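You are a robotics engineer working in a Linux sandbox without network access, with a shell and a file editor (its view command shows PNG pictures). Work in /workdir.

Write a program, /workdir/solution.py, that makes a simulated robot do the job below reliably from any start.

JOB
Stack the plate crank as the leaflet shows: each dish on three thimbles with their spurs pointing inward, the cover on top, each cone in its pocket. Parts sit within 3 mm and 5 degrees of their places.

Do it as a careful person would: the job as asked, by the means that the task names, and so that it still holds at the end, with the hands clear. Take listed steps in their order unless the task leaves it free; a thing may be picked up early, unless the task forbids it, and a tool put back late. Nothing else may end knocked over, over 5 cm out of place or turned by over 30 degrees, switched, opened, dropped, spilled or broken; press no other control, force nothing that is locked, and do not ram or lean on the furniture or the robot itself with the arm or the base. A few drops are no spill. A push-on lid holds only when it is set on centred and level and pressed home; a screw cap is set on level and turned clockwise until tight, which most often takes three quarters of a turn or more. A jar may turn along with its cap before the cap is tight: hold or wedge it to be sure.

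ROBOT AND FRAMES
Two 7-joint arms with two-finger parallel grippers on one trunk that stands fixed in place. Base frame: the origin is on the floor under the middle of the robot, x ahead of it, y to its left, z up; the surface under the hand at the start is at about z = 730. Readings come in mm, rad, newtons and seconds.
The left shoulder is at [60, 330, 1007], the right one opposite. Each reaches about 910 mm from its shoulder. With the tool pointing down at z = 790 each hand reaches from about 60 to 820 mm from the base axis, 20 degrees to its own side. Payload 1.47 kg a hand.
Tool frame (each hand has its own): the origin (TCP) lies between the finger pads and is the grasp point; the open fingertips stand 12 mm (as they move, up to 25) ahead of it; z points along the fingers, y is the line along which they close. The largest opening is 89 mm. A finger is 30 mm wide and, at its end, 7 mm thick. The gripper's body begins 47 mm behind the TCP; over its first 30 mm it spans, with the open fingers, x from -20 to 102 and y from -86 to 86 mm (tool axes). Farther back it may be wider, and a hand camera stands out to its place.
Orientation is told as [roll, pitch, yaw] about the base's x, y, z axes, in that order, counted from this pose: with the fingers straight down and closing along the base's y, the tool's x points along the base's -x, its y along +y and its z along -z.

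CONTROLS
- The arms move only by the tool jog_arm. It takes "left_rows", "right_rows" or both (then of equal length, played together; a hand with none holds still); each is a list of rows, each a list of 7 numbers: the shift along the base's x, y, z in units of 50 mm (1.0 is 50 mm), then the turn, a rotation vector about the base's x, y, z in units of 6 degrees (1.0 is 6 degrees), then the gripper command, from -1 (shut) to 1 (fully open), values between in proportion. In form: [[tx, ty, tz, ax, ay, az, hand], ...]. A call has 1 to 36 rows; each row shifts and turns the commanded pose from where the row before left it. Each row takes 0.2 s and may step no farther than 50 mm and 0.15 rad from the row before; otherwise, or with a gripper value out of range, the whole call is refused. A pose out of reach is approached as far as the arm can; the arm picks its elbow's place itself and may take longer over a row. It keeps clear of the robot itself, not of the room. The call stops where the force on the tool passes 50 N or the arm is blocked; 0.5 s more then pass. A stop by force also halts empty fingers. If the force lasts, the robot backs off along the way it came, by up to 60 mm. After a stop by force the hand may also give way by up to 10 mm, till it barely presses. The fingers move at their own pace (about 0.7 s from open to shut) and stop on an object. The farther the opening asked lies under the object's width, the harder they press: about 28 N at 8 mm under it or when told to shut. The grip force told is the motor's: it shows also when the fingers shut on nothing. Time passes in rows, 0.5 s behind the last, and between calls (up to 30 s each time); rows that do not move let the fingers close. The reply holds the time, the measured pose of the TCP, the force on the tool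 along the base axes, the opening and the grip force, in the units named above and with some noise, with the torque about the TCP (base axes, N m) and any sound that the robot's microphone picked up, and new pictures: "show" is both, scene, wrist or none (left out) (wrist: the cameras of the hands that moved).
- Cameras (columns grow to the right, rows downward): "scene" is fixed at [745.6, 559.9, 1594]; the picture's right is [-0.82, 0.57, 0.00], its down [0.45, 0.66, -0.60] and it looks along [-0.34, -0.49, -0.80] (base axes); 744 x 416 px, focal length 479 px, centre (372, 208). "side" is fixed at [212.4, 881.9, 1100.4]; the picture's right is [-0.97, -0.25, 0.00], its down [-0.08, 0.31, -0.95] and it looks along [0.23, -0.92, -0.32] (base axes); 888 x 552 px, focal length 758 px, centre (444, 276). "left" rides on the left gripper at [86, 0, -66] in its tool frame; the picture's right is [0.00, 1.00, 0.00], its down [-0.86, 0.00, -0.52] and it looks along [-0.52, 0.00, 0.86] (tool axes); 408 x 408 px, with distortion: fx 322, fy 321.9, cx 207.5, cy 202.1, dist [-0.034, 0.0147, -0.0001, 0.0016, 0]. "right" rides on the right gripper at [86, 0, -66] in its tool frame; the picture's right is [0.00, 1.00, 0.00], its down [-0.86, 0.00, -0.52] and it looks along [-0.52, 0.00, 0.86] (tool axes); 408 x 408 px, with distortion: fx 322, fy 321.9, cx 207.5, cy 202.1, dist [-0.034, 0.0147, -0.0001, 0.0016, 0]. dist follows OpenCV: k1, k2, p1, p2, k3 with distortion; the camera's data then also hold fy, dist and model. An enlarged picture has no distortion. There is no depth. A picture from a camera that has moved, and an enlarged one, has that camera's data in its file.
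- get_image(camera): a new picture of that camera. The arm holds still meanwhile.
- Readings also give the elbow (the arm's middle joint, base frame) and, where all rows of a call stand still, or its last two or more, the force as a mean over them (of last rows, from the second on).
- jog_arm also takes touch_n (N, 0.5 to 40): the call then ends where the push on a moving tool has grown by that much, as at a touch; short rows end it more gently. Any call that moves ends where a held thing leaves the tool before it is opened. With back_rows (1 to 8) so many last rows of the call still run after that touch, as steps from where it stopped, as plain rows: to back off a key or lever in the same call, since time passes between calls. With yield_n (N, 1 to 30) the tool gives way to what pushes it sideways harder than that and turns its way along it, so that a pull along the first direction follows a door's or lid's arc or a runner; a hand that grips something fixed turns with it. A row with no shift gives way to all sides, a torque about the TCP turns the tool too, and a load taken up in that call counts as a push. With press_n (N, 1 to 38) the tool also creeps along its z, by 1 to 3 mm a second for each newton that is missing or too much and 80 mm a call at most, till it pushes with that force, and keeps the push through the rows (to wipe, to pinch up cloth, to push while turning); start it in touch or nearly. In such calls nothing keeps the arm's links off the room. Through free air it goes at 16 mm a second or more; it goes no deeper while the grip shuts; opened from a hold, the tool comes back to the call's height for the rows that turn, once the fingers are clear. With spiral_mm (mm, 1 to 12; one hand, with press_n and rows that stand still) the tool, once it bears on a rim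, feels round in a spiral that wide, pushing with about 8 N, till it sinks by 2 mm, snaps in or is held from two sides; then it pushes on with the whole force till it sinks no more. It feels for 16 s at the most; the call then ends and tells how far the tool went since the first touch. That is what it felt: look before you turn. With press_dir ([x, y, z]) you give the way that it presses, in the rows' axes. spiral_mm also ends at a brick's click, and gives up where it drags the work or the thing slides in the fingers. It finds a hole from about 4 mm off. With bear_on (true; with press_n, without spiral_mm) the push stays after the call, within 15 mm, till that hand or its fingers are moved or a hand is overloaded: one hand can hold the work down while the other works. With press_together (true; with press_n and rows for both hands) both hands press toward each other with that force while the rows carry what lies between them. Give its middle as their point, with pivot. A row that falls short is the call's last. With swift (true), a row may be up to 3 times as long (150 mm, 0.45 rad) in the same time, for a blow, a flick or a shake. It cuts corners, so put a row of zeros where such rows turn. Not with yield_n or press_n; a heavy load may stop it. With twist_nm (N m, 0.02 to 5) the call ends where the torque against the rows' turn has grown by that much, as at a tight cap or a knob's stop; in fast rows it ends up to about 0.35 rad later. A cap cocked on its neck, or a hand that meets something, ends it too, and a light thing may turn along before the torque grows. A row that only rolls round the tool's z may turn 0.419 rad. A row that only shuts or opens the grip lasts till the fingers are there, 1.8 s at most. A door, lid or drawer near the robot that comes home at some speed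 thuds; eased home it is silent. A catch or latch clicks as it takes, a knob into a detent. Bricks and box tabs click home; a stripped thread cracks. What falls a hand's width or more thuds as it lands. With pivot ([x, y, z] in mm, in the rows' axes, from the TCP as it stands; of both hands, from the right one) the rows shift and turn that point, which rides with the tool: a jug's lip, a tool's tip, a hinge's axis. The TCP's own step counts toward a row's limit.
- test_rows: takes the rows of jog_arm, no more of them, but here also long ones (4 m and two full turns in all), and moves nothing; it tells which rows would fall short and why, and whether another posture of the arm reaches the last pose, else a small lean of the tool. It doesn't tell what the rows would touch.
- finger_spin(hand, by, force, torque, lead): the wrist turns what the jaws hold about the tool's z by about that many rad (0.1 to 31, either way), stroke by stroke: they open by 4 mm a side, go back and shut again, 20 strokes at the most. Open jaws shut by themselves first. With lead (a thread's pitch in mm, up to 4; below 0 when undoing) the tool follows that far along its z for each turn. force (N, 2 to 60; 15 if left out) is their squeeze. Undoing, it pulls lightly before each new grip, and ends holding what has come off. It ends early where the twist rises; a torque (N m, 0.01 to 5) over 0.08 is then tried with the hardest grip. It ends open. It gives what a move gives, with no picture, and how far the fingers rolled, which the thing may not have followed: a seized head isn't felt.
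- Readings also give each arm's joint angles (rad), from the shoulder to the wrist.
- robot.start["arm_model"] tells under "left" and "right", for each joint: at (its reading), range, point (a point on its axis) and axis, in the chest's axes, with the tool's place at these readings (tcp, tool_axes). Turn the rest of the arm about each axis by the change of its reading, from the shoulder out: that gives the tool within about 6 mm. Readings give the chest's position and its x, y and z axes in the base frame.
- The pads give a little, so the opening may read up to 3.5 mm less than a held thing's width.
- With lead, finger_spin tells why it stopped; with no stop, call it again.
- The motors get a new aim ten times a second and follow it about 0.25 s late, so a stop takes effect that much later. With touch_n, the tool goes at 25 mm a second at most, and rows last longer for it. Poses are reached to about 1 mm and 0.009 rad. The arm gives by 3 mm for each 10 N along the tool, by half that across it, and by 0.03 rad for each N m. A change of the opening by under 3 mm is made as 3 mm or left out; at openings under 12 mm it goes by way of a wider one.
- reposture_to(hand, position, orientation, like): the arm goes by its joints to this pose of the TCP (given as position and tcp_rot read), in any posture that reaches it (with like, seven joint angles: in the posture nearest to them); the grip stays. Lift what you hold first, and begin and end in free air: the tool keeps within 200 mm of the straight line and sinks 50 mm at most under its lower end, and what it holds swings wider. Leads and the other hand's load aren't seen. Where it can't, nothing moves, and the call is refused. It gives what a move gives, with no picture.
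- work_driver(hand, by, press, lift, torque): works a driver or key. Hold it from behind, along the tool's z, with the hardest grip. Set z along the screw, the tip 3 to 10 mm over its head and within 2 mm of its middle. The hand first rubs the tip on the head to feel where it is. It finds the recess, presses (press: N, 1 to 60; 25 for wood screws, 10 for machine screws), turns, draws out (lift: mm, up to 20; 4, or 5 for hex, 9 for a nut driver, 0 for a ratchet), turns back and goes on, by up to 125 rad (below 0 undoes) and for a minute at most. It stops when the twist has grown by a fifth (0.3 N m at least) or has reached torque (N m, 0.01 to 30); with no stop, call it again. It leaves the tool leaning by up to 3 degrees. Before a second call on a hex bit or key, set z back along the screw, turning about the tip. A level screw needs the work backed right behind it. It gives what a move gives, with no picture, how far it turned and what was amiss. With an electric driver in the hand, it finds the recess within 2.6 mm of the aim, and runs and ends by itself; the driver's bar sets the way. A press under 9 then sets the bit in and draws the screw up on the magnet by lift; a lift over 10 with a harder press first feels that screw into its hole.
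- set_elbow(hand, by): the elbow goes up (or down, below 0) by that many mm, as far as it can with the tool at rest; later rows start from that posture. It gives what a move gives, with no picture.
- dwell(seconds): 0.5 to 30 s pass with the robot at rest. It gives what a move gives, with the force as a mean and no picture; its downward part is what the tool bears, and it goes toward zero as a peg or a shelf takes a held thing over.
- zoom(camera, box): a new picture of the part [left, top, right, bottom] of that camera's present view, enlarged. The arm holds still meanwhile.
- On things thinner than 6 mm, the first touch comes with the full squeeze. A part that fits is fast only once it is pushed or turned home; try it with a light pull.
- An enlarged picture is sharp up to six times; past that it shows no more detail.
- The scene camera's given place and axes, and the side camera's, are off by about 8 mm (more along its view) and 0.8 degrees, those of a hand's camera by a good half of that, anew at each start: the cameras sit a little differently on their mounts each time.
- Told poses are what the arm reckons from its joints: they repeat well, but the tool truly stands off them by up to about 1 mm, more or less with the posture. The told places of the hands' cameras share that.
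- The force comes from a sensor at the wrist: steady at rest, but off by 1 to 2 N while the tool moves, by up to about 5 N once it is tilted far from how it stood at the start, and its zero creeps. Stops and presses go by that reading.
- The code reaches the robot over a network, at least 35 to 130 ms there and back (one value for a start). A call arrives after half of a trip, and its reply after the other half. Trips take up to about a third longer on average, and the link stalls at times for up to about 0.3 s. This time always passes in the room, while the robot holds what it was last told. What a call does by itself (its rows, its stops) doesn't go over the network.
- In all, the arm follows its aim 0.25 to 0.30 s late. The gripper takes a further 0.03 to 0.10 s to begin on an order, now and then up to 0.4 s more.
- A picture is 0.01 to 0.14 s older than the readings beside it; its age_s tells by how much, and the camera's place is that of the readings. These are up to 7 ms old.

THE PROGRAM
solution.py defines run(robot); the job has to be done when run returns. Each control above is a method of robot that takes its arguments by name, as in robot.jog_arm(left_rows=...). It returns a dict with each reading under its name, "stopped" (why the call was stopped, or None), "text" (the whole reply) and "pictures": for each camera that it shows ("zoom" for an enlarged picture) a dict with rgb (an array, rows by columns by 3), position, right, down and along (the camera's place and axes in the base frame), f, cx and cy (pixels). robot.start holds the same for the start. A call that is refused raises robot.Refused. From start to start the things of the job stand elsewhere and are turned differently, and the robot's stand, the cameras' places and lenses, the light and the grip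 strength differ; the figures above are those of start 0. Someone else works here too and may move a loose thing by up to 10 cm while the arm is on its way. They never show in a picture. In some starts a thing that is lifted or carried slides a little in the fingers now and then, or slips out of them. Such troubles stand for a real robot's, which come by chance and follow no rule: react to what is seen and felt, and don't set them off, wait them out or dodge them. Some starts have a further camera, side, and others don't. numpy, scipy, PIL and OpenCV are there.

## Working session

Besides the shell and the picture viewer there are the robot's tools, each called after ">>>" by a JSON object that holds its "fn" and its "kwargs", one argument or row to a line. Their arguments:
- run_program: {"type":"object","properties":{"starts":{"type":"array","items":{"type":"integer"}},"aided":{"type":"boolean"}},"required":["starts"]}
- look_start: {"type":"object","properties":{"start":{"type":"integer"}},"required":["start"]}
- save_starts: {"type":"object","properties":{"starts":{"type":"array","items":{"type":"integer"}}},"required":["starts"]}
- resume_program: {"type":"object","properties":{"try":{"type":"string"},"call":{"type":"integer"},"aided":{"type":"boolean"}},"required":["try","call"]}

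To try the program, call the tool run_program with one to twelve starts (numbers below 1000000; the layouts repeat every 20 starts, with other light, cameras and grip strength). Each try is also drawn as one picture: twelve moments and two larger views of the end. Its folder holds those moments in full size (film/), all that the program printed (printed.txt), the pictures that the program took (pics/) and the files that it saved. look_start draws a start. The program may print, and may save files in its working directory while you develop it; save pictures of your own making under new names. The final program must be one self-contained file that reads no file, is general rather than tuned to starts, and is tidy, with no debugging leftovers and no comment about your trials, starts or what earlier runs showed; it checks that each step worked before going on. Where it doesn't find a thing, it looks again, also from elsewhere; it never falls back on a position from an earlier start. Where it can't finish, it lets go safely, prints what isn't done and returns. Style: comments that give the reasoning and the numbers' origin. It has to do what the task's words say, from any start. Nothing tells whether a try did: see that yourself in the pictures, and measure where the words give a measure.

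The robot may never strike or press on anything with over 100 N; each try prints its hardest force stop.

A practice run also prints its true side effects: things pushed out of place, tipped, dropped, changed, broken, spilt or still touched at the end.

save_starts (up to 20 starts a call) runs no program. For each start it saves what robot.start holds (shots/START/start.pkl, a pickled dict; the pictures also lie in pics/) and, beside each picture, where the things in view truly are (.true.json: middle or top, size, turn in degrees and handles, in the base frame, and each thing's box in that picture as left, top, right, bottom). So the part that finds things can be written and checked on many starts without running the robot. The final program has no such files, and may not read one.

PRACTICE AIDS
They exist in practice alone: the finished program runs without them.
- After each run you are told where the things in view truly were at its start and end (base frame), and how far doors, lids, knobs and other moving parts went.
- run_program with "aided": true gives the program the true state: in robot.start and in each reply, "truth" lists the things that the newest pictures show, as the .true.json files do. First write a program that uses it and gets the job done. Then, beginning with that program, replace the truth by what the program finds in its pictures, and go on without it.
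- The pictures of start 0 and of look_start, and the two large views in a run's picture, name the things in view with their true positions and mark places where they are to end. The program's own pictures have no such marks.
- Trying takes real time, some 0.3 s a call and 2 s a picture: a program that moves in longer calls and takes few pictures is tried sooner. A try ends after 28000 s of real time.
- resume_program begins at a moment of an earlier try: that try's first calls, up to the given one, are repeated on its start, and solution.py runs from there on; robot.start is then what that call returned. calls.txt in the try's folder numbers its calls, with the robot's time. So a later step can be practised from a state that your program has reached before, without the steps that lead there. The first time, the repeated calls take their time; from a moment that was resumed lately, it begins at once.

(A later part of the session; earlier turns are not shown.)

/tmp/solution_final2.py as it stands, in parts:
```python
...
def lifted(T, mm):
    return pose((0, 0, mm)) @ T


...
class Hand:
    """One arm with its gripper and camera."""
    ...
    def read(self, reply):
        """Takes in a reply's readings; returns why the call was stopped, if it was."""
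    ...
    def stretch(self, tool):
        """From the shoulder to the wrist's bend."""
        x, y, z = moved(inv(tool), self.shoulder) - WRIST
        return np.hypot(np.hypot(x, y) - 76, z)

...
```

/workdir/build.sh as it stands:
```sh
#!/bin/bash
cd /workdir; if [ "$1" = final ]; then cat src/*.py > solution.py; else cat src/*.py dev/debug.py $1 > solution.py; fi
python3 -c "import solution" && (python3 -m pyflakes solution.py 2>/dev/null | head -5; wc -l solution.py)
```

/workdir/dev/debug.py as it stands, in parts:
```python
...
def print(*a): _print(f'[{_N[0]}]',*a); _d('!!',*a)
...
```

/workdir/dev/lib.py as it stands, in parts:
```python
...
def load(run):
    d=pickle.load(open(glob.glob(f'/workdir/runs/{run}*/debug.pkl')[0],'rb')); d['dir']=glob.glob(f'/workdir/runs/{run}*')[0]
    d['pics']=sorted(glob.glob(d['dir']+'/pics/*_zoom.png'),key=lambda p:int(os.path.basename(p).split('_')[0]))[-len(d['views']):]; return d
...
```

View /workdir/pics/a.png

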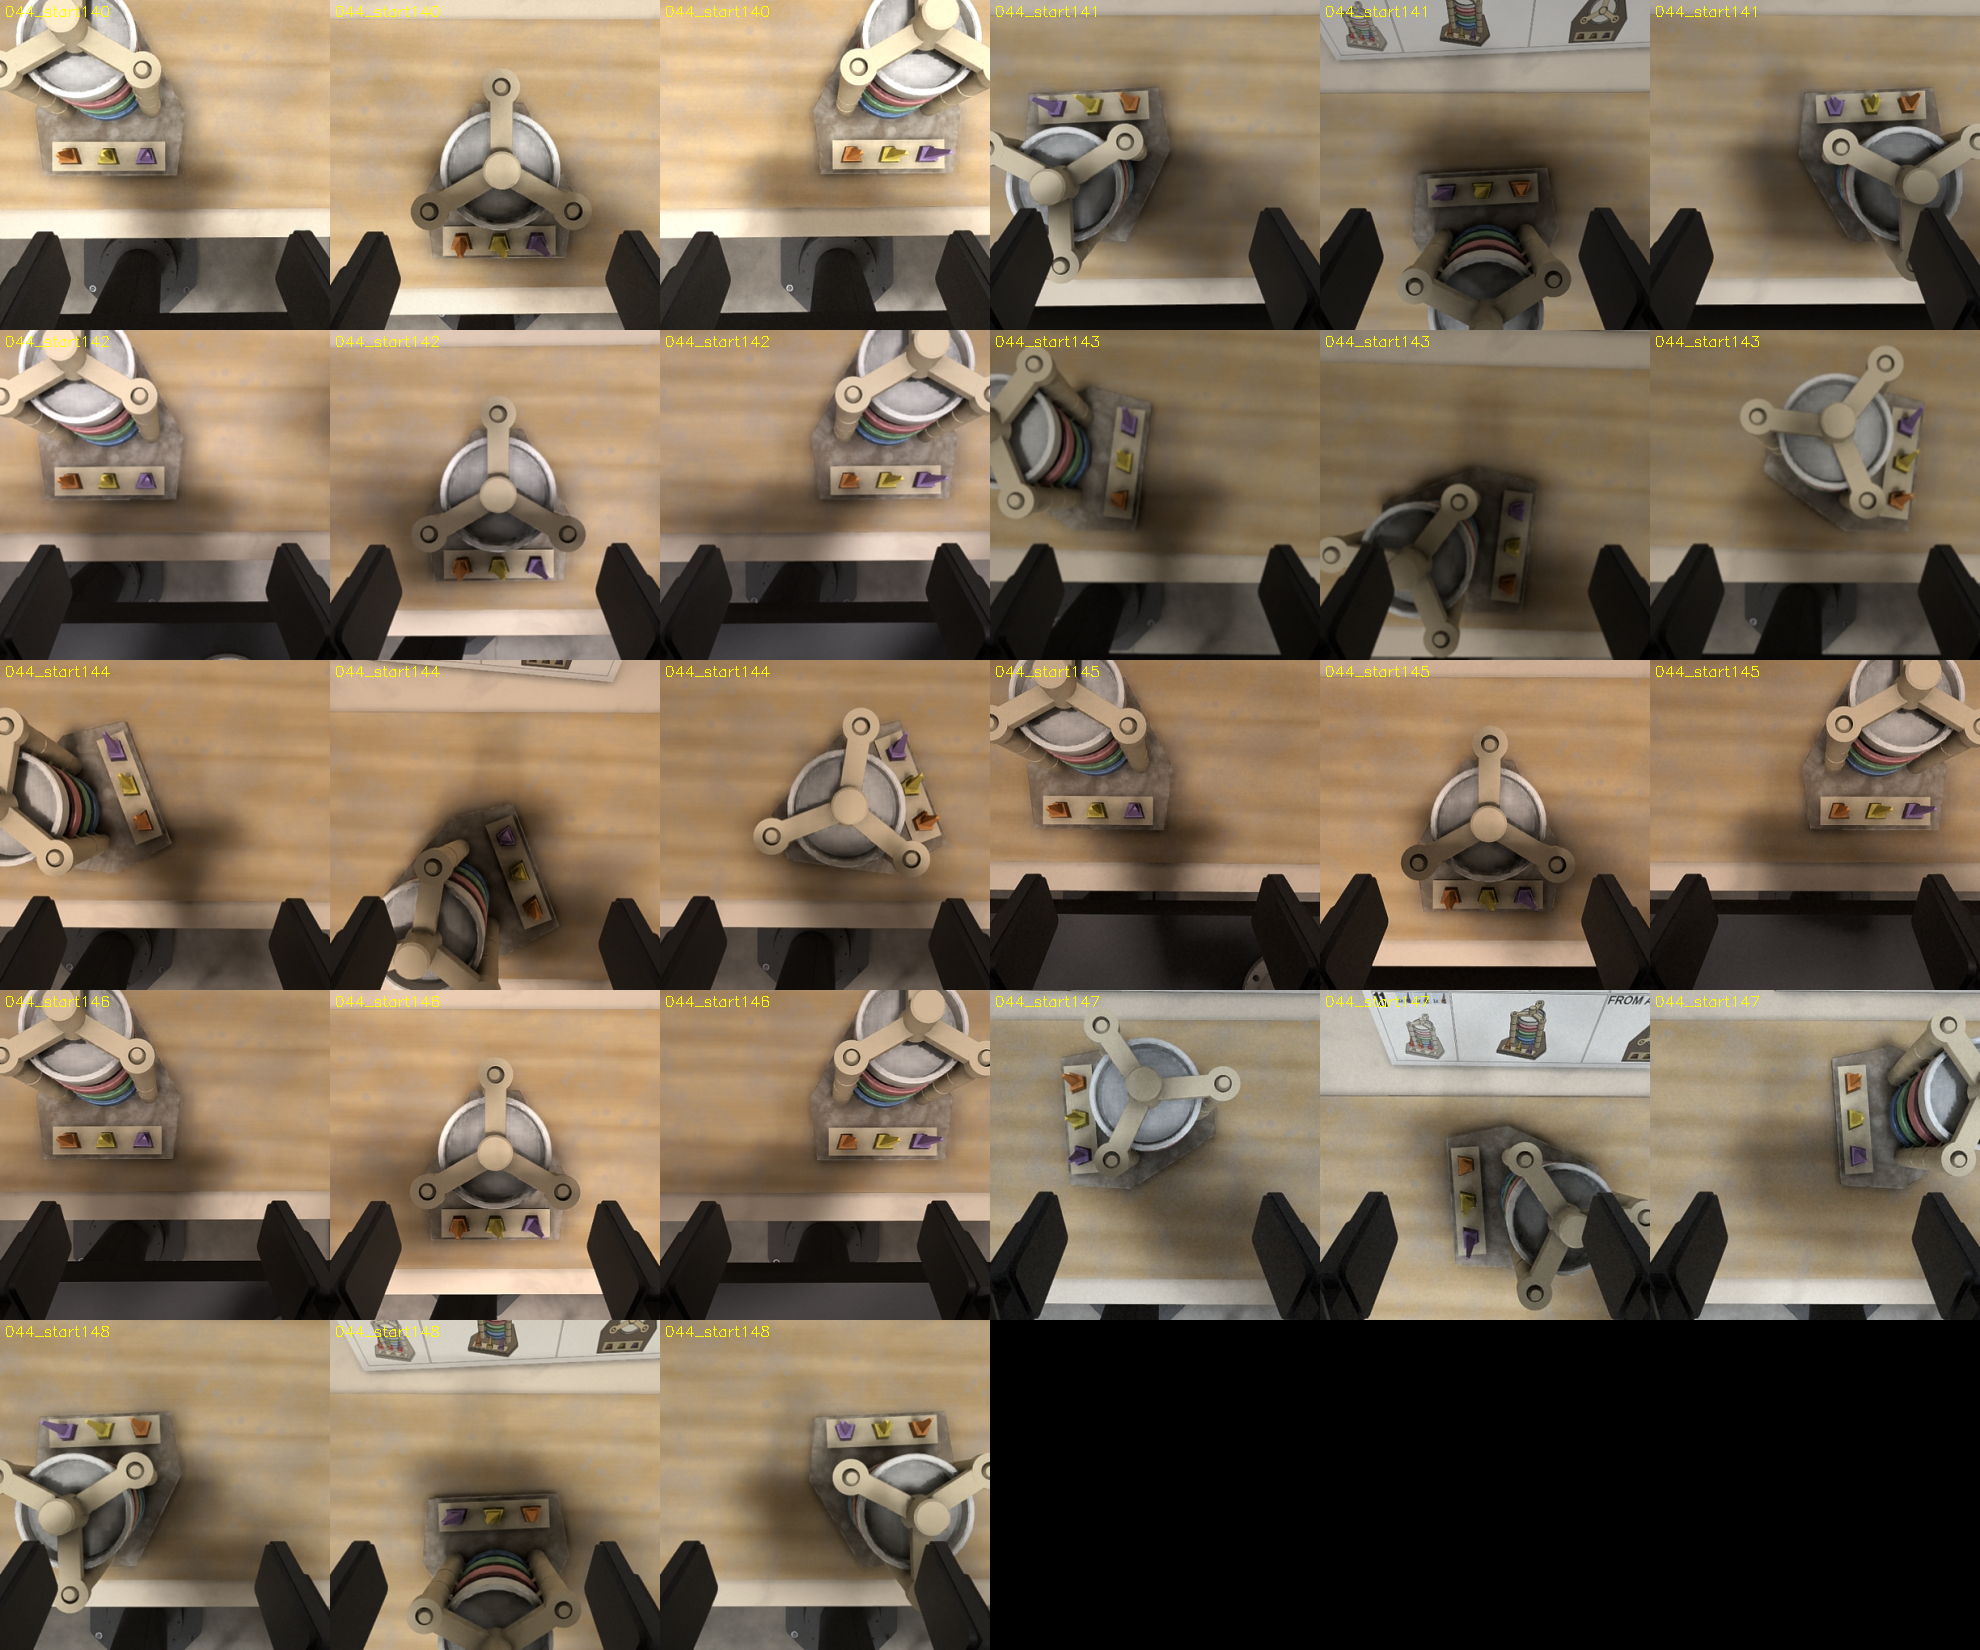

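```bash
cd /workdir && ls dev; sed -n 60,100p runs/044_start149/calls.txt | tr '\n' ';'; grep -l "resum" dev/* ; ls shots | head -30; tail -30 runs/040_start116/solution.py
```

```text
debug.py
dropm.py
drops.py
ease.py
endm.py
ends.py
explib.py
explibq.py
f.sh
faults.py
fit2.py
fit3.py
fitdims.py
hand.py
leaf.py
lib.py
mkres.py
ml.py
mz.py
ortho.py
stress.py
sub.py
survey_run.py
t1.py
t10.py
t11.py
t12.py
t13.py
t2.py
t20.py
t3.py
t4.py
t5.py
t6.py
t7.py
t8.py
t9.py
60 90.6 s jog_arm;61 90.7 s zoom;62 92.2 s jog_arm;63 94.4 s jog_arm;64 94.5 s zoom;65 96.8 s jog_arm;66 97.9 s set_elbow;67 99.3 s jog_arm;68 99.5 s zoom;69 100.8 s set_elbow;70 103.3 s jog_arm;71 105.7 s jog_arm;72 108.0 s jog_arm;73 109.6 s jog_arm;74 110.9 s jog_arm;75 113.5 s jog_arm;76 114.8 s jog_arm;77 116.1 s jog_arm;78 117.5 s jog_arm;79 117.6 s zoom;80 120.5 s jog_arm;81 121.8 s jog_arm;82 121.9 s zoom;83 123.2 s jog_arm;84 127.0 s jog_arm;85 127.2 s zoom;86 130.1 s jog_arm;87 131.4 s set_elbow;88 132.7 s jog_arm;89 132.8 s zoom;90 134.8 s jog_arm;91 138.1 s jog_arm;92 138.2 s zoom;93 139.8 s jog_arm;94 139.9 s zoom;95 141.4 s jog_arm;96 141.5 s zoom;97 149.0 s jog_arm;98 150.4 s jog_arm;99 151.7 s jog_arm;100 154.1 s jog_arm;dev/mkres.py
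0
1
10
11
12
13
14
15
16
17
18
19
2
3
4
5
6
7
8
9
        """Sets down what is still held, trying other spots if need be, and takes the hand away."""
        for action in [self.empty_hand] * 4 + [self.park]:
            try:
                action()
            except Trouble as trouble:
                print(f'While clearing the hands: {trouble}.')


def run(robot):
    job = Job(robot)
    try:
        job.survey()
        job.stack_up()
        print('The crank is stacked.')
    except Exception as reason:         # whatever the cause, tell what is left and clear the hands
        print(f'Stopping: {reason}. Not done:', ', '.join(map(str, job.to_do)) or 'the last check')
    job.withdraw()

import pickle
def _st(r,s): print(np.round(r[s+'_position']),'elbow',np.round(r[s+'_elbow']),np.round(np.degrees(r[s+'_joint angles'])),r['stopped'])
def mkhand(robot,side):
    r=robot.dwell(seconds=0.5); h=Hand.__new__(Hand); h.robot=robot; h.side=side; h.sign=1 if side=='left' else -1
    h.shoulder=np.array([60,330*h.sign,1007.]); h.offset=np.zeros(3); h.command=1.0; h.read(r); h.aim=h.pose; _st(r,side); return h
def run(robot):
    h=mkhand(robot,'right')
    goal=tool_pose((331.7,-319.8,h.pose[2,3]),74.5+45+180)
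    print('twist',h.twist(h.pose),h.twist(goal))
    rows=h.rows([goal]); print(len(rows))
    for k in range(0,len(rows),3):
        r=robot.jog_arm(right_rows=rows[k:k+3]); _st(r,'right')
```

```bash
cd /workdir && cat dev/mkres.py; python3 - <<'E'
import pickle
s=pickle.load(open('shots/9/start.pkl','rb')); print(list(s.keys()))
E
```

```text
# usage: mkres.py run call body.py : builds a solution that starts with the hands' calibration of that run
import pickle,glob,sys,numpy as np
run,call,body=sys.argv[1],int(sys.argv[2]),sys.argv[3]
d=pickle.load(open(glob.glob(f'/workdir/runs/{run}*/debug.pkl')[0],'rb'))
src=''.join(open(f).read() for f in sorted(glob.glob('/workdir/src/*.py')))+open('/workdir/dev/debug.py').read()
cal={}
for v in d['views']: cal[v['side']]={k:np.asarray(v[k]).tolist() for k in('mount','told_mount','offset','cast')}
st=pickle.load(open(glob.glob('/workdir/shots/1/start.pkl')[0],'rb'))
src+=f'''
CAL={cal}
THINGS={[(k,c,p.tolist()) for k,c,p in d['things']]}
ARM={ {s:{'point':np.asarray(st['arm_model'][s]['point']).tolist()} for s in ('left','right')} }
def resumed(robot):
    r=_Robot(robot); st=dict(robot.jog_arm(right_rows=[[0]*6+[GRIP['right']]],left_rows=[[0]*6+[GRIP['left']]],show='wrist')); st['arm_model']=ARM; r.start=st
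    j=Job(r)
    for h in (j.right,j.left):
        c=CAL[h.side]; h.mount,h.told_mount,h.cast=np.array(c['mount']),np.array(c['told_mount']),np.array(c['cast']); h.shift(np.array(c['offset'])); h.mount_doubt=1.; h.command=GRIP[h.side]
    for k,c,p in THINGS:
        t=Thing(k,np.array(p),c)
        if k in('board','leaflet','base'): setattr(j.bench,k,t)
        elif t.pose[2,3]>750: j.bench.stacked.append(t)
        else: j.bench.loose.append(t)
    return j
def run(robot):
    try: body(resumed(robot))
    finally:
        j=_JOB[0]; open('debug.txt','w').write('\\n'.join(_OUT)+'\\n')
        pickle.dump(dict(log=_LOG,views=_VIEWS,things=[(t.kind,t.colour,t.pose) for t in [j.bench.board]+j.bench.standing() if t]),open('debug.pkl','wb'))
'''+open(body).read()
open('/workdir/solution.py','w').write(src)
['stopped', 'text', 'time_s', 'left_position', 'left_tcp_rot', 'left_wrist_force', 'left_torque', 'left_opening', 'left_finger_force', 'left_joint angles', 'left_elbow', 'right_position', 'right_tcp_rot', 'right_wrist_force', 'right_torque', 'right_opening', 'right_finger_force', 'right_joint angles', 'right_elbow', 'chest position', 'chest axes', 'pictures', 'arm_model']
```

```bash
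cd /workdir && python3 - <<'E'
import pickle,numpy as np
st=pickle.load(open('shots/9/start.pkl','rb'))
ARM={s:{'point':np.asarray(st['arm_model'][s]['point']).tolist()} for s in ('left','right')}
open('/tmp/h3.py','w').write(f'''
_run2=run
class _Fresh:
    def __init__(s,r):
        s._r=r; s.Refused=r.Refused
        s.start=dict(r.jog_arm(right_rows=[[0]*6+[1]],left_rows=[[0]*6+[1]],show='wrist')); s.start['arm_model']={ARM}
    def __getattr__(s,n): return getattr(s._r,n)
def run(robot): _run2(_Fresh(robot))
''')
E
./build.sh /tmp/h3.py
```

```text
1980 solution.py
```

>>> {"fn": "resume_program", "kwargs": {
  "try": "044_start149",
  "call": 96,
  "aided": true
}}

```text
start 149: the program ran to its end; ended at 1789 s after 892 calls; force stops 0; side effects: none; picture: runs/046_start149/film.png
truly, at the start (base frame, mm): crank base middle [456.0, -170.0, 754.0], turned -80.0 degrees; kiln thimble middle [314.0, -322.0, 761.0], turned 178.0 degrees; kiln thimble middle [403.0, -310.0, 761.0], turned 133.0 degrees; kiln thimble middle [476.0, -307.0, 761.0], turned 120.0 degrees; glazed dish middle [328.0, 273.0, 750.0], turned 99.0 degrees; kiln thimble middle [326.0, -379.0, 761.0], turned 107.0 degrees; kiln thimble middle [405.0, -383.0, 761.0], turned 144.0 degrees; kiln thimble middle [478.0, -381.0, 761.0], turned 131.0 degrees; glazed dish middle [564.0, 1.0, 750.0], turned -172.0 degrees; kiln thimble middle [328.0, -453.0, 761.0], turned 118.0 degrees; kiln thimble middle [397.0, -446.0, 761.0], turned 128.0 degrees; kiln thimble middle [593.0, -503.0, 761.0], turned -70.0 degrees; glazed dish middle [349.0, 13.0, 750.0], turned -74.0 degrees; kiln thimble middle [329.0, -526.0, 761.0], turned 129.0 degrees; kiln thimble middle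 [431.0, -533.0, 761.0], turned 96.0 degrees; kiln thimble middle [533.0, -535.0, 761.0], turned -62.0 degrees
truly, at the end (base frame, mm): crank base middle [376.0, -183.0, 754.0], turned -80.0 degrees; kiln thimble middle [449.0, -198.0, 766.0], turned -161.0 degrees; kiln thimble middle [300.0, -328.0, 750.0], turned -75.0 degrees; kiln thimble middle [361.0, -140.0, 777.0], turned -120.0 degrees; glazed dish middle [372.0, -197.0, 771.0], turned -46.0 degrees; kiln thimble middle [523.0, -224.0, 751.0], turned -173.0 degrees; kiln thimble middle [362.0, -291.0, 756.0], turned 79.0 degrees; kiln thimble middle [388.0, -200.0, 776.0], turned -172.0 degrees; glazed dish middle [548.0, -19.0, 750.0], turned 6.0 degrees; kiln thimble middle [553.0, -315.0, 751.0], turned 145.0 degrees; kiln thimble middle [351.0, -354.0, 751.0], turned 110.0 degrees; kiln thimble middle [527.0, -369.0, 751.0], turned 132.0 degrees; glazed dish middle [422.0, -329.0, 750.0], turned -93.0 degrees; kiln thimble middle [580.0, -137.0, 761.0], turned -59.0 degrees; kiln thimble middle [338.0, -511.0, 751.0], turned -116.0 degrees; kiln thimble middle [426.0, -346.0, 755.0], turned 130.0 degrees
[530] Trying again: the yellow cone isn't where it was seen.
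[536] The cover has to be set anew.
[602] Trying again: the cover isn't where it was seen.
[611] The white dish has to be set anew.
[660] Trying again: the fingers met something 12 mm above the white dish.
[670] The pink dish has to be set anew.
[670] The thimble has to be set anew.
[670] The thimble has to be set anew.
[670] The thimble has to be set anew.
[700] The green dish has to be set anew.
[700] The thimble has to be set anew.
[700] The thimble has to be set anew.
[700] The thimble has to be set anew.
[729] The thimble has to be set anew.
[729] The thimble has to be set anew.
[729] The thimble has to be set anew.
[769] Trying again: the hands have no way to take the thimble.
[783] Trying again: the hands have no way to take the thimble.
[798] Trying again: the hands have no way to take the thimble.
[812] Trying again: the hands have no way to take the thimble.
[827] Trying again: the hands have no way to take the thimble.
[842] Trying again: the hands have no way to take the thimble.
[856] Trying again: the hands have no way to take the thimble.
[871] Trying again: the hands have no way to take the thimble.
[885] Trying again: the hands have no way to take the thimble.
[885] Stopping: too many tries have failed. Not done: thimble, thimble, thimble, green dish, thimble, thimble, thimble, pink dish, thimble, thimble, thimble, white dish, cover, yellow cone, purple cone
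```

```bash
cd /workdir && grep -n "\[4[89][0-9] \|\[5[0-9][0-9] \|\[6[0-7][0-9] " runs/046_start149/debug.txt | grep -v "measure_stack\|propped" | cut -c1-330 | head -90
```

```text
340:[484 897s]   measure_held v71 orange cone q0.71 (299.7,-151.5,803.0) y-170.7 t1.1 d(-0.6,-0.1,-0.3|-0.0,-1.0,-0.1) n1
341:[484 897s]   measure_held v71 orange cone q0.71 (299.4,-151.4,803.5) y-170.5 t2.3 d(-0.4,-0.1,-0.8|-0.0,-2.2,-0.3) n27
345:[485 898s]   fingers 0 21.2 [-0.1 -0.7 -0.2]
346:[486 900s]   feel False d(0.4,0.3,0.7|0.1,-0.0,-0.1) [-0.1 -0.7 -0.2] 21.2
347:[487 903s] STOP stopped in row 7 (right hand): the force on the tool changed by as much as was asked; the commanded pose now lies on the row's line, as far along as the tool got [([283.2, -151.6, 795.7], 21.2)]
348:[487 903s]   feel True d(0.6,-0.0,6.9|0.1,0.1,-0.1) [-0.5 -0.9 -0.4] 21.2
349:[488 904s]   press [0. 0. 0.] [ 283.1 -151.5  792.8] [-3.4 -2.9  7.8] 21.2
350:[488 904s]   eased orange cone d(0.5,0.1,0.6|0.1,-0.2,-0.1)
351:[489 906s]   fingers 31 30.8 [-0.2 -0.4 -0.3]
355:[491 907s]   misfit v72 orange cone q0.74 (299.9,-151.2,757.8) y-170.8 t0.1 d(0.1,0.1,0.4|-0.1,0.0,-0.1) n1
356:[491 907s] plan yellow cone (536.3,-473.8,742.6) y27.9 t0.1 NONE 1.2s
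357:[492 907s] plan yellow cone (536.3,-473.8,742.6) y27.9 t0.1 right cost 12.2 to (474.3,-318.1,742.0) y90.0 t0.0 L0/0 w21 az-16 lean0 at[ 5.  1. 32.] tw 28/72 0.2s
358:[496 940s] plan yellow cone (474.3,-318.1,742.0) y90.0 t0.0 left cost 11.7 to (306.4,-194.7,758.0) y-170.6 t0.0 L22/22 w21 az-16 lean-22 at[ 9. -0. 36.] tw 131/-121 1.8s
359:[500 945s]   sight v73 yellow cone q0.84 (534.7,-474.0,741.9) y26.1 t0.1 d(-1.6,-0.2,-0.1|-0.1,0.1,-1.7) n18
360:[502 950s]   feel False d(0.4,0.6,0.4|-0.0,-0.3,0.1) [ 0.  -0.6 -0.5] 30.8
361:[503 951s]   fingers 0 20.7 [-0.1 -0.7 -0.2]
362:[508 959s]   feel False d(0.1,-0.3,-0.2|-0.2,0.1,0.1) [-0.2 -0.5 -0.5] 20.7
363:[509 961s]   feel False d(0.1,-0.8,-0.1|0.2,-0.2,0.0) [-0.2 -0.6 -0.6] 20.7
364:[510 962s]   fingers 31 30.8 [-0.3 -0.6 -0.4]
365:[516 972s] plan yellow cone (474.3,-318.1,742.0) y90.0 t0.0 left cost 11.7 to (306.4,-194.7,758.0) y-170.6 t0.0 L22/22 w21 az-16 lean-22 at[ 9. -0. 36.] tw 131/-121 1.8s
366:[523 984s]   sight v74 yellow cone q0.14 (470.7,-312.2,741.4) y-167.9 t0.0 d(-3.6,6.0,-0.6|-0.0,0.0,102.1) n18
370:[530 992s] stock 8s yellow cone [ 519. -453.  750.] t90, purple cone [ 616. -331.  742.]
371:[530 992s] !! Trying again: the yellow cone isn't where it was seen.
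375:[536 1004s]   misfit v78 cover q0.08 (390.3,-178.8,878.2) y69.7 t1.2 d(-0.3,2.2,-0.2|0.2,-1.2,0.0) n1
376:[536 1004s] !! The cover has to be set anew.
387:[536 1004s] stock 9s yellow cone [ 519. -453.  750.] t90, purple cone [ 616. -331.  742.]
402:[586 1075s] stock 95s cover [ 448. -468.  743.], purple cone [ 615. -332.  742.], yellow cone [ 519. -454.  750.] t90
403:[592 1112s] plan cover (447.9,-468.4,743.4) y105.7 t0.1 right cost 0.7 to (390.2,-180.7,878.0) y-170.6 t0.0 L0/0 w25.5 az150 lean0 at[ 0.  0. 36.] tw -85/-45 0.1s
404:[595 1116s]   sight v91 cover q0.36 (449.8,-466.2,743.8) y102.4 t0.1 d(1.9,2.2,1.8|-0.1,-0.0,-3.3) n1
417:[602 1125s] stock 11s purple cone [ 615. -332.  742.], yellow cone [ 519. -454.  750.] t90
418:[602 1125s] !! Trying again: the cover isn't where it was seen.
422:[611 1145s]   misfit v95 white dish q0.13 (387.2,-182.6,858.1) y-170.7 t0.1 d(-3.5,-1.6,0.8|-0.0,-0.1,-0.0) n1
423:[611 1145s] !! The white dish has to be set anew.
441:[611 1145s] stock 9s purple cone [ 615. -332.  742.], yellow cone [ 519. -454.  750.] t90
463:[650 1200s] stock 91s white dish [ 437. -410.  743.], cover [ 447. -467.  757.] t11, purple cone [ 615. -332.  742.], yellow cone [ 519. -453.  751.] t90
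464:[655 1236s] plan white dish (436.8,-409.6,743.2) y0.0 t0.3 right cost 1.5 to (390.2,-180.7,857.0) y-170.6 t0.0 L0/0 w8 az-90 lean0 at[41.  0. 32.] tw -38/73 0.3s
465:[658 1239s]   sight v108 white dish q0.47 (431.9,-413.7,742.8) y45.0 t0.1 d(-4.9,-4.1,0.8|-0.0,-0.1,0.0) n1
466:[660 1244s] STOP stopped in row 12 (right hand): the force on the tool changed by as much as was asked; the commanded pose now lies on the row's line, as far along as the tool got [([461.8, -384.8, 786.3], 24.8)]
467:[660 1244s]   feel True d(1.0,-0.1,11.9|-0.0,-0.1,-0.0) [-0.1 -0.3  1.2] 24.8
468:[660 1244s] !! Trying again: the fingers met something 12 mm above the white dish.
472:[670 1254s]   misfit v109 pink dish q0.10 (390.3,-183.9,828.3) y-170.8 t1.0 d(-0.3,-2.7,1.0|0.1,1.0,0.0) n1
473:[670 1254s]   misfit v109 thimble q0.14 (369.8,-236.5,847.5) y17.8 t1.3 d(-0.3,-1.0,-0.8|-1.2,0.5,-51.5) n24
474:[670 1254s]   misfit v109 thimble q0.14 (448.1,-171.2,848.4) y-82.2 t0.4 d(0.2,0.7,0.0|-0.2,0.4,88.5) n24
475:[670 1254s]   misfit v109 thimble q0.08 (354.1,-136.1,848.4) y-43.3 t0.6 d(0.1,0.2,0.1|0.4,-0.5,7.5) n24
476:[670 1254s] !! The pink dish has to be set anew.
477:[670 1254s] !! The thimble has to be set anew.
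478:[670 1254s] !! The thimble has to be set anew.
479:[670 1254s] !! The thimble has to be set anew.
495:[670 1254s] stock 9s white dish [ 432. -414.  743.], cover [ 447. -467.  757.] t11, purple cone [ 615. -332.  742.], yellow cone [ 519. -453.  751.] t90, thimble [ 557. -295.  753.] t90, thimble [ 512. -206.  753.] t90, thimble [ 367. -340.  753.] t90
496:[670 1254s] plan cover (446.7,-467.4,757.3) y106.2 t11.4 NONE 0.0s
497:[671 1254s] plan cover (446.7,-467.4,757.3) y106.2 t11.4 right cost 0.1 to (421.5,31.4,742.0) y90.0 t0.0 L11/0 w25.5 az-120 lean0 at[ 0.  0. 36.] tw 7/-75 0.2s
498:[679 1279s]   sight v112 cover q0.78 (445.9,-468.0,756.8) y106.0 t11.6 d(-0.7,-0.7,-0.5|0.1,0.3,-0.2) n1
```

View /workdir/runs/046_start149/film.png

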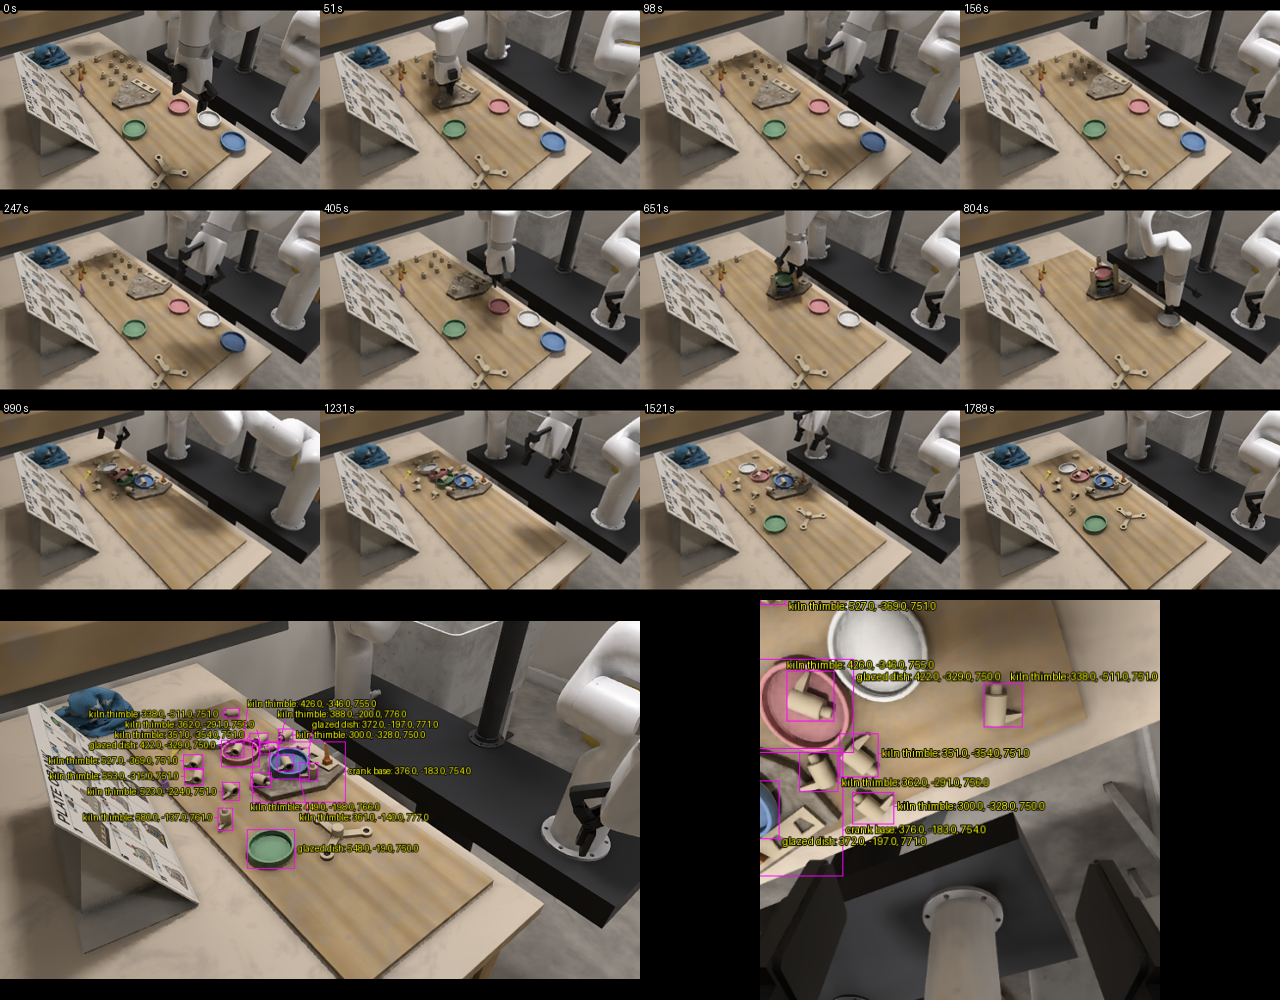

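```bash
cd /workdir && python3 - <<'E'
import pickle,numpy as np
np.set_printoptions(linewidth=200,suppress=True)
d=pickle.load(open('runs/046_start149/debug.pkl','rb')); A=np.array(d['arms'],float)
for a in A[(A[:,0]>=509)&(A[:,0]<=526)]: print(a[:2],a[2:15].round(),a[15:21].round())
v=d['views'][74]; print(v['told_tool'].round(2))
E
grep -n "\[51[0-9] \|\[52[0-9] " runs/046_start149/debug.txt | cut -c1-250; sed -n 606,624p runs/046_start149/calls.txt | tr '\n' ';'; ls runs/046_start149/film; python3 dev/lib.py 046_start149 73,74,75,76 4 480
```

```text
[509.   0.] [ 350.  470.  999.  -59.  350. 1279.    0.  -33.  -21.  140.  -12.   72.   12.] [ 474. -314.  776.  165. -360. 1284.]
[510.   0.] [ 350.  470.  999.  -59.  350. 1279.    0.  -33.  -21.  140.  -12.   72.   12.] [ 474. -314.  775.  165. -360. 1284.]
[511.   0.] [ 350.  470.  999.  -59.  350. 1279.    0.  -33.  -21.  140.  -12.   72.   12.] [ 473. -313.  821.  130. -339. 1296.]
[512.   0.] [ 350.  470.  999.  -59.  350. 1279.    0.  -33.  -21.  140.  -12.   72.   12.] [ 473. -313.  999.   50. -287. 1301.]
[513.   0.] [ 350.  470.  999.  -59.  350. 1279.    0.  -33.  -21.  140.  -12.   72.   12.] [ 411. -392.  999.   12. -246. 1289.]
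[514.   1.] [ 350.  470.  999.  -59.  350. 1279.    0.  -33.  -21.  140.  -12.   72.   12.] [ 411. -392.  999.    3. -274. 1294.]
[515.   0.] [ 350.  470.  999.  -59.  350. 1279.    0.  -33.  -21.  140.  -12.   72.   12.] [ 350. -470.  999.   -8. -242. 1283.]
[517.   0.] [ 350.  471. 1274.   21.  348. 1302.    2.  -17.  -19.   80.   -6.  116.    7.] [ 350. -470. 1000.   -8. -242. 1283.]
[518.   0.] [ 375.  315. 1184.  -19.  346. 1294.    8.  -26.   -6.  105.    1.  101.   27.] [ 350. -470. 1000.   -8. -242. 1283.]
[519.   0.] [ 400.  159. 1093.    9.  335. 1300.   13.  -20.    7.  116.   11.   83.   44.] [ 350. -471. 1000.   -8. -242. 1283.]
[520.   0.] [ 426.    4. 1004.   97.  301. 1301.   18.   -1.   19.  114.   14.   63.   67.] [ 350. -470. 1000.   -8. -242. 1283.]
[521.   0.] [ 450. -152.  912.  204.  228. 1246.   29.   27.   21.   96.    8.   50.   96.] [ 350. -471. 1000.   -8. -242. 1283.]
[522.   0.] [ 474. -307.  820.  248.  117. 1095.   46.   63.   14.   51.    6.   55.  122.] [ 350. -470.  999.   -8. -242. 1283.]
[524.   0.] [ 475. -308.  872.  244.  120. 1110.   46.   60.   14.   48.    7.   60.  123.] [ 350. -470.  999.   -8. -242. 1283.]
[525.   0.] [ 426. -348.  927.  186.   67. 1066.   64.   68.    4.   22.  -14.   76.   98.] [ 350. -470.  999.   -8. -242. 1283.]
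[[   0.25    0.96   -0.11  473.9 ]
 [   0.89   -0.28   -0.36 -307.1 ]
 [  -0.37   -0.     -0.93  820.3 ]
 [   0.      0.      0.      1.  ]]
364:[510 962s]   fingers 31 30.8 [-0.3 -0.6 -0.4]
365:[516 972s] plan yellow cone (474.3,-318.1,742.0) y90.0 t0.0 left cost 11.7 to (306.4,-194.7,758.0) y-170.6 t0.0 L22/22 w21 az-16 lean-22 at[ 9. -0. 36.] tw 131/-121 1.8s
366:[523 984s]   sight v74 yellow cone q0.14 (470.7,-312.2,741.4) y-167.9 t0.0 d(-3.6,6.0,-0.6|-0.0,0.0,102.1) n18
606 960.9 s jog_arm;607 962.0 s jog_arm;608 963.0 s jog_arm;609 966.4 s jog_arm;610 968.7 s jog_arm;611 969.8 s set_elbow;612 972.1 s jog_arm;613 972.2 s test_rows;614 974.7 s jog_arm;615 976.5 s jog_arm;616 978.3 s jog_arm;617 980.8 s jog_arm;618 982.4 s jog_arm;619 984.0 s jog_arm;620 984.1 s zoom;621 985.9 s jog_arm;622 988.1 s jog_arm;623 988.3 s zoom;624 989.6 s jog_arm;00_0s.png
01_51s.png
02_98s.png
03_156s.png
04_247s.png
05_405s.png
06_651s.png
07_804s.png
08_990s.png
09_1231s.png
10_1521s.png
11_1789s.png
```

View /workdir/pics/a.png

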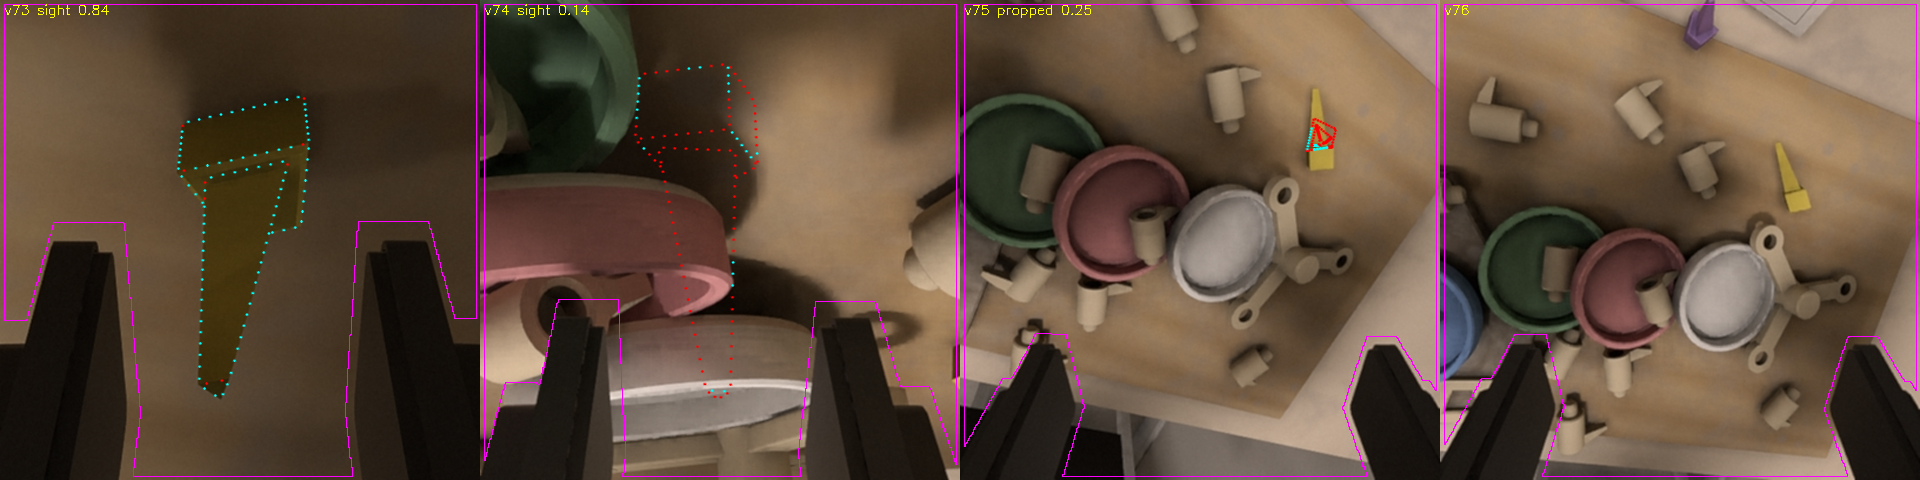

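```bash
cd /workdir && cat > /tmp/stretch.py <<'E'
import sys; sys.argv=['x']
exec(open('dev/lib.py').read().split("if __name__")[0])
out=[]
for p in sorted(glob.glob('runs/0[34]*/debug.pkl')):
    d=pickle.load(open(p,'rb')); 
    for l in d['log']:
        if l[0] in('sight','measure_held'):
            v=d['views'][l[1]]; h=Hand.__new__(Hand); h.shoulder=np.array([60,330 if v['side']=='left' else -330,1007.])
            out.append((round(h.stretch(lifted(v['told_tool'],-45))),p.split('/')[1],l[0],l[3][0][0],v['side'],v['told_tool'][:3,3].round().tolist()))
out=sorted(set(map(str,out)),key=lambda s:-int(s[1:].split(',')[0])); print(len(out)); print('\n'.join(out[:30]))
E
python3 /tmp/stretch.py
```

```text
2246
(631, '043_start118', 'sight', 'cone', 'right', [749.0, -320.0, 811.0])
(630, '046_start149', 'sight', 'cone', 'left', [474.0, -307.0, 820.0])
(627, '038_start118', 'sight', 'cone', 'right', [748.0, -320.0, 811.0])
(626, '043_start126', 'sight', 'thimble', 'left', [487.0, -226.0, 826.0])
(619, '043_start118', 'sight', 'cone', 'right', [754.0, -328.0, 807.0])
(618, '043_start126', 'sight', 'thimble', 'left', [540.0, -171.0, 826.0])
(613, '037_start107', 'sight', 'thimble', 'left', [600.0, -31.0, 844.0])
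(612, '037_start107', 'sight', 'thimble', 'left', [600.0, -31.0, 842.0])
(611, '038_start111', 'measure_held', 'thimble', 'left', [603.0, -87.0, 840.0])
(610, '043_start131', 'measure_held', 'thimble', 'left', [603.0, -87.0, 840.0])
(609, '043_start126', 'sight', 'cone', 'left', [558.0, -162.0, 823.0])
(609, '043_start131', 'sight', 'cone', 'right', [719.0, -409.0, 822.0])
(608, '038_start111', 'sight', 'cone', 'right', [717.0, -410.0, 821.0])
(607, '037_start104', 'sight', 'thimble', 'left', [651.0, -10.0, 824.0])
(605, '037_start107', 'sight', 'thimble', 'right', [551.0, 141.0, 823.0])
(605, '037_start107', 'sight', 'thimble', 'right', [550.0, 141.0, 823.0])
(603, '038_start118', 'sight', 'thimble', 'right', [679.0, -52.0, 825.0])
(603, '032_start77', 'sight', 'cover', 'left', [705.0, 277.0, 815.0])
(599, '043_start127', 'sight', 'cone', 'right', [709.0, -402.0, 809.0])
(598, '037_start104', 'sight', 'thimble', 'right', [676.0, -60.0, 823.0])
(598, '037_start104', 'sight', 'dish', 'right', [521.0, 161.0, 819.0])
(598, '039_start118', 'sight', 'thimble', 'left', [640.0, -10.0, 823.0])
(597, '043_start118', 'sight', 'thimble', 'left', [640.0, -11.0, 823.0])
(597, '038_start118', 'sight', 'thimble', 'left', [641.0, -10.0, 824.0])
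(597, '038_start107', 'sight', 'cone', 'right', [709.0, -401.0, 808.0])
(596, '043_start127', 'measure_held', 'thimble', 'left', [547.0, -132.0, 840.0])
(596, '037_start107', 'measure_held', 'thimble', 'left', [547.0, -131.0, 839.0])
(595, '038_start119', 'sight', 'thimble', 'left', [357.0, -271.0, 824.0])
(594, '036_start107', 'measure_held', 'thimble', 'left', [549.0, -127.0, 839.0])
(594, '038_start107', 'measure_held', 'thimble', 'left', [546.0, -130.0, 839.0])
```

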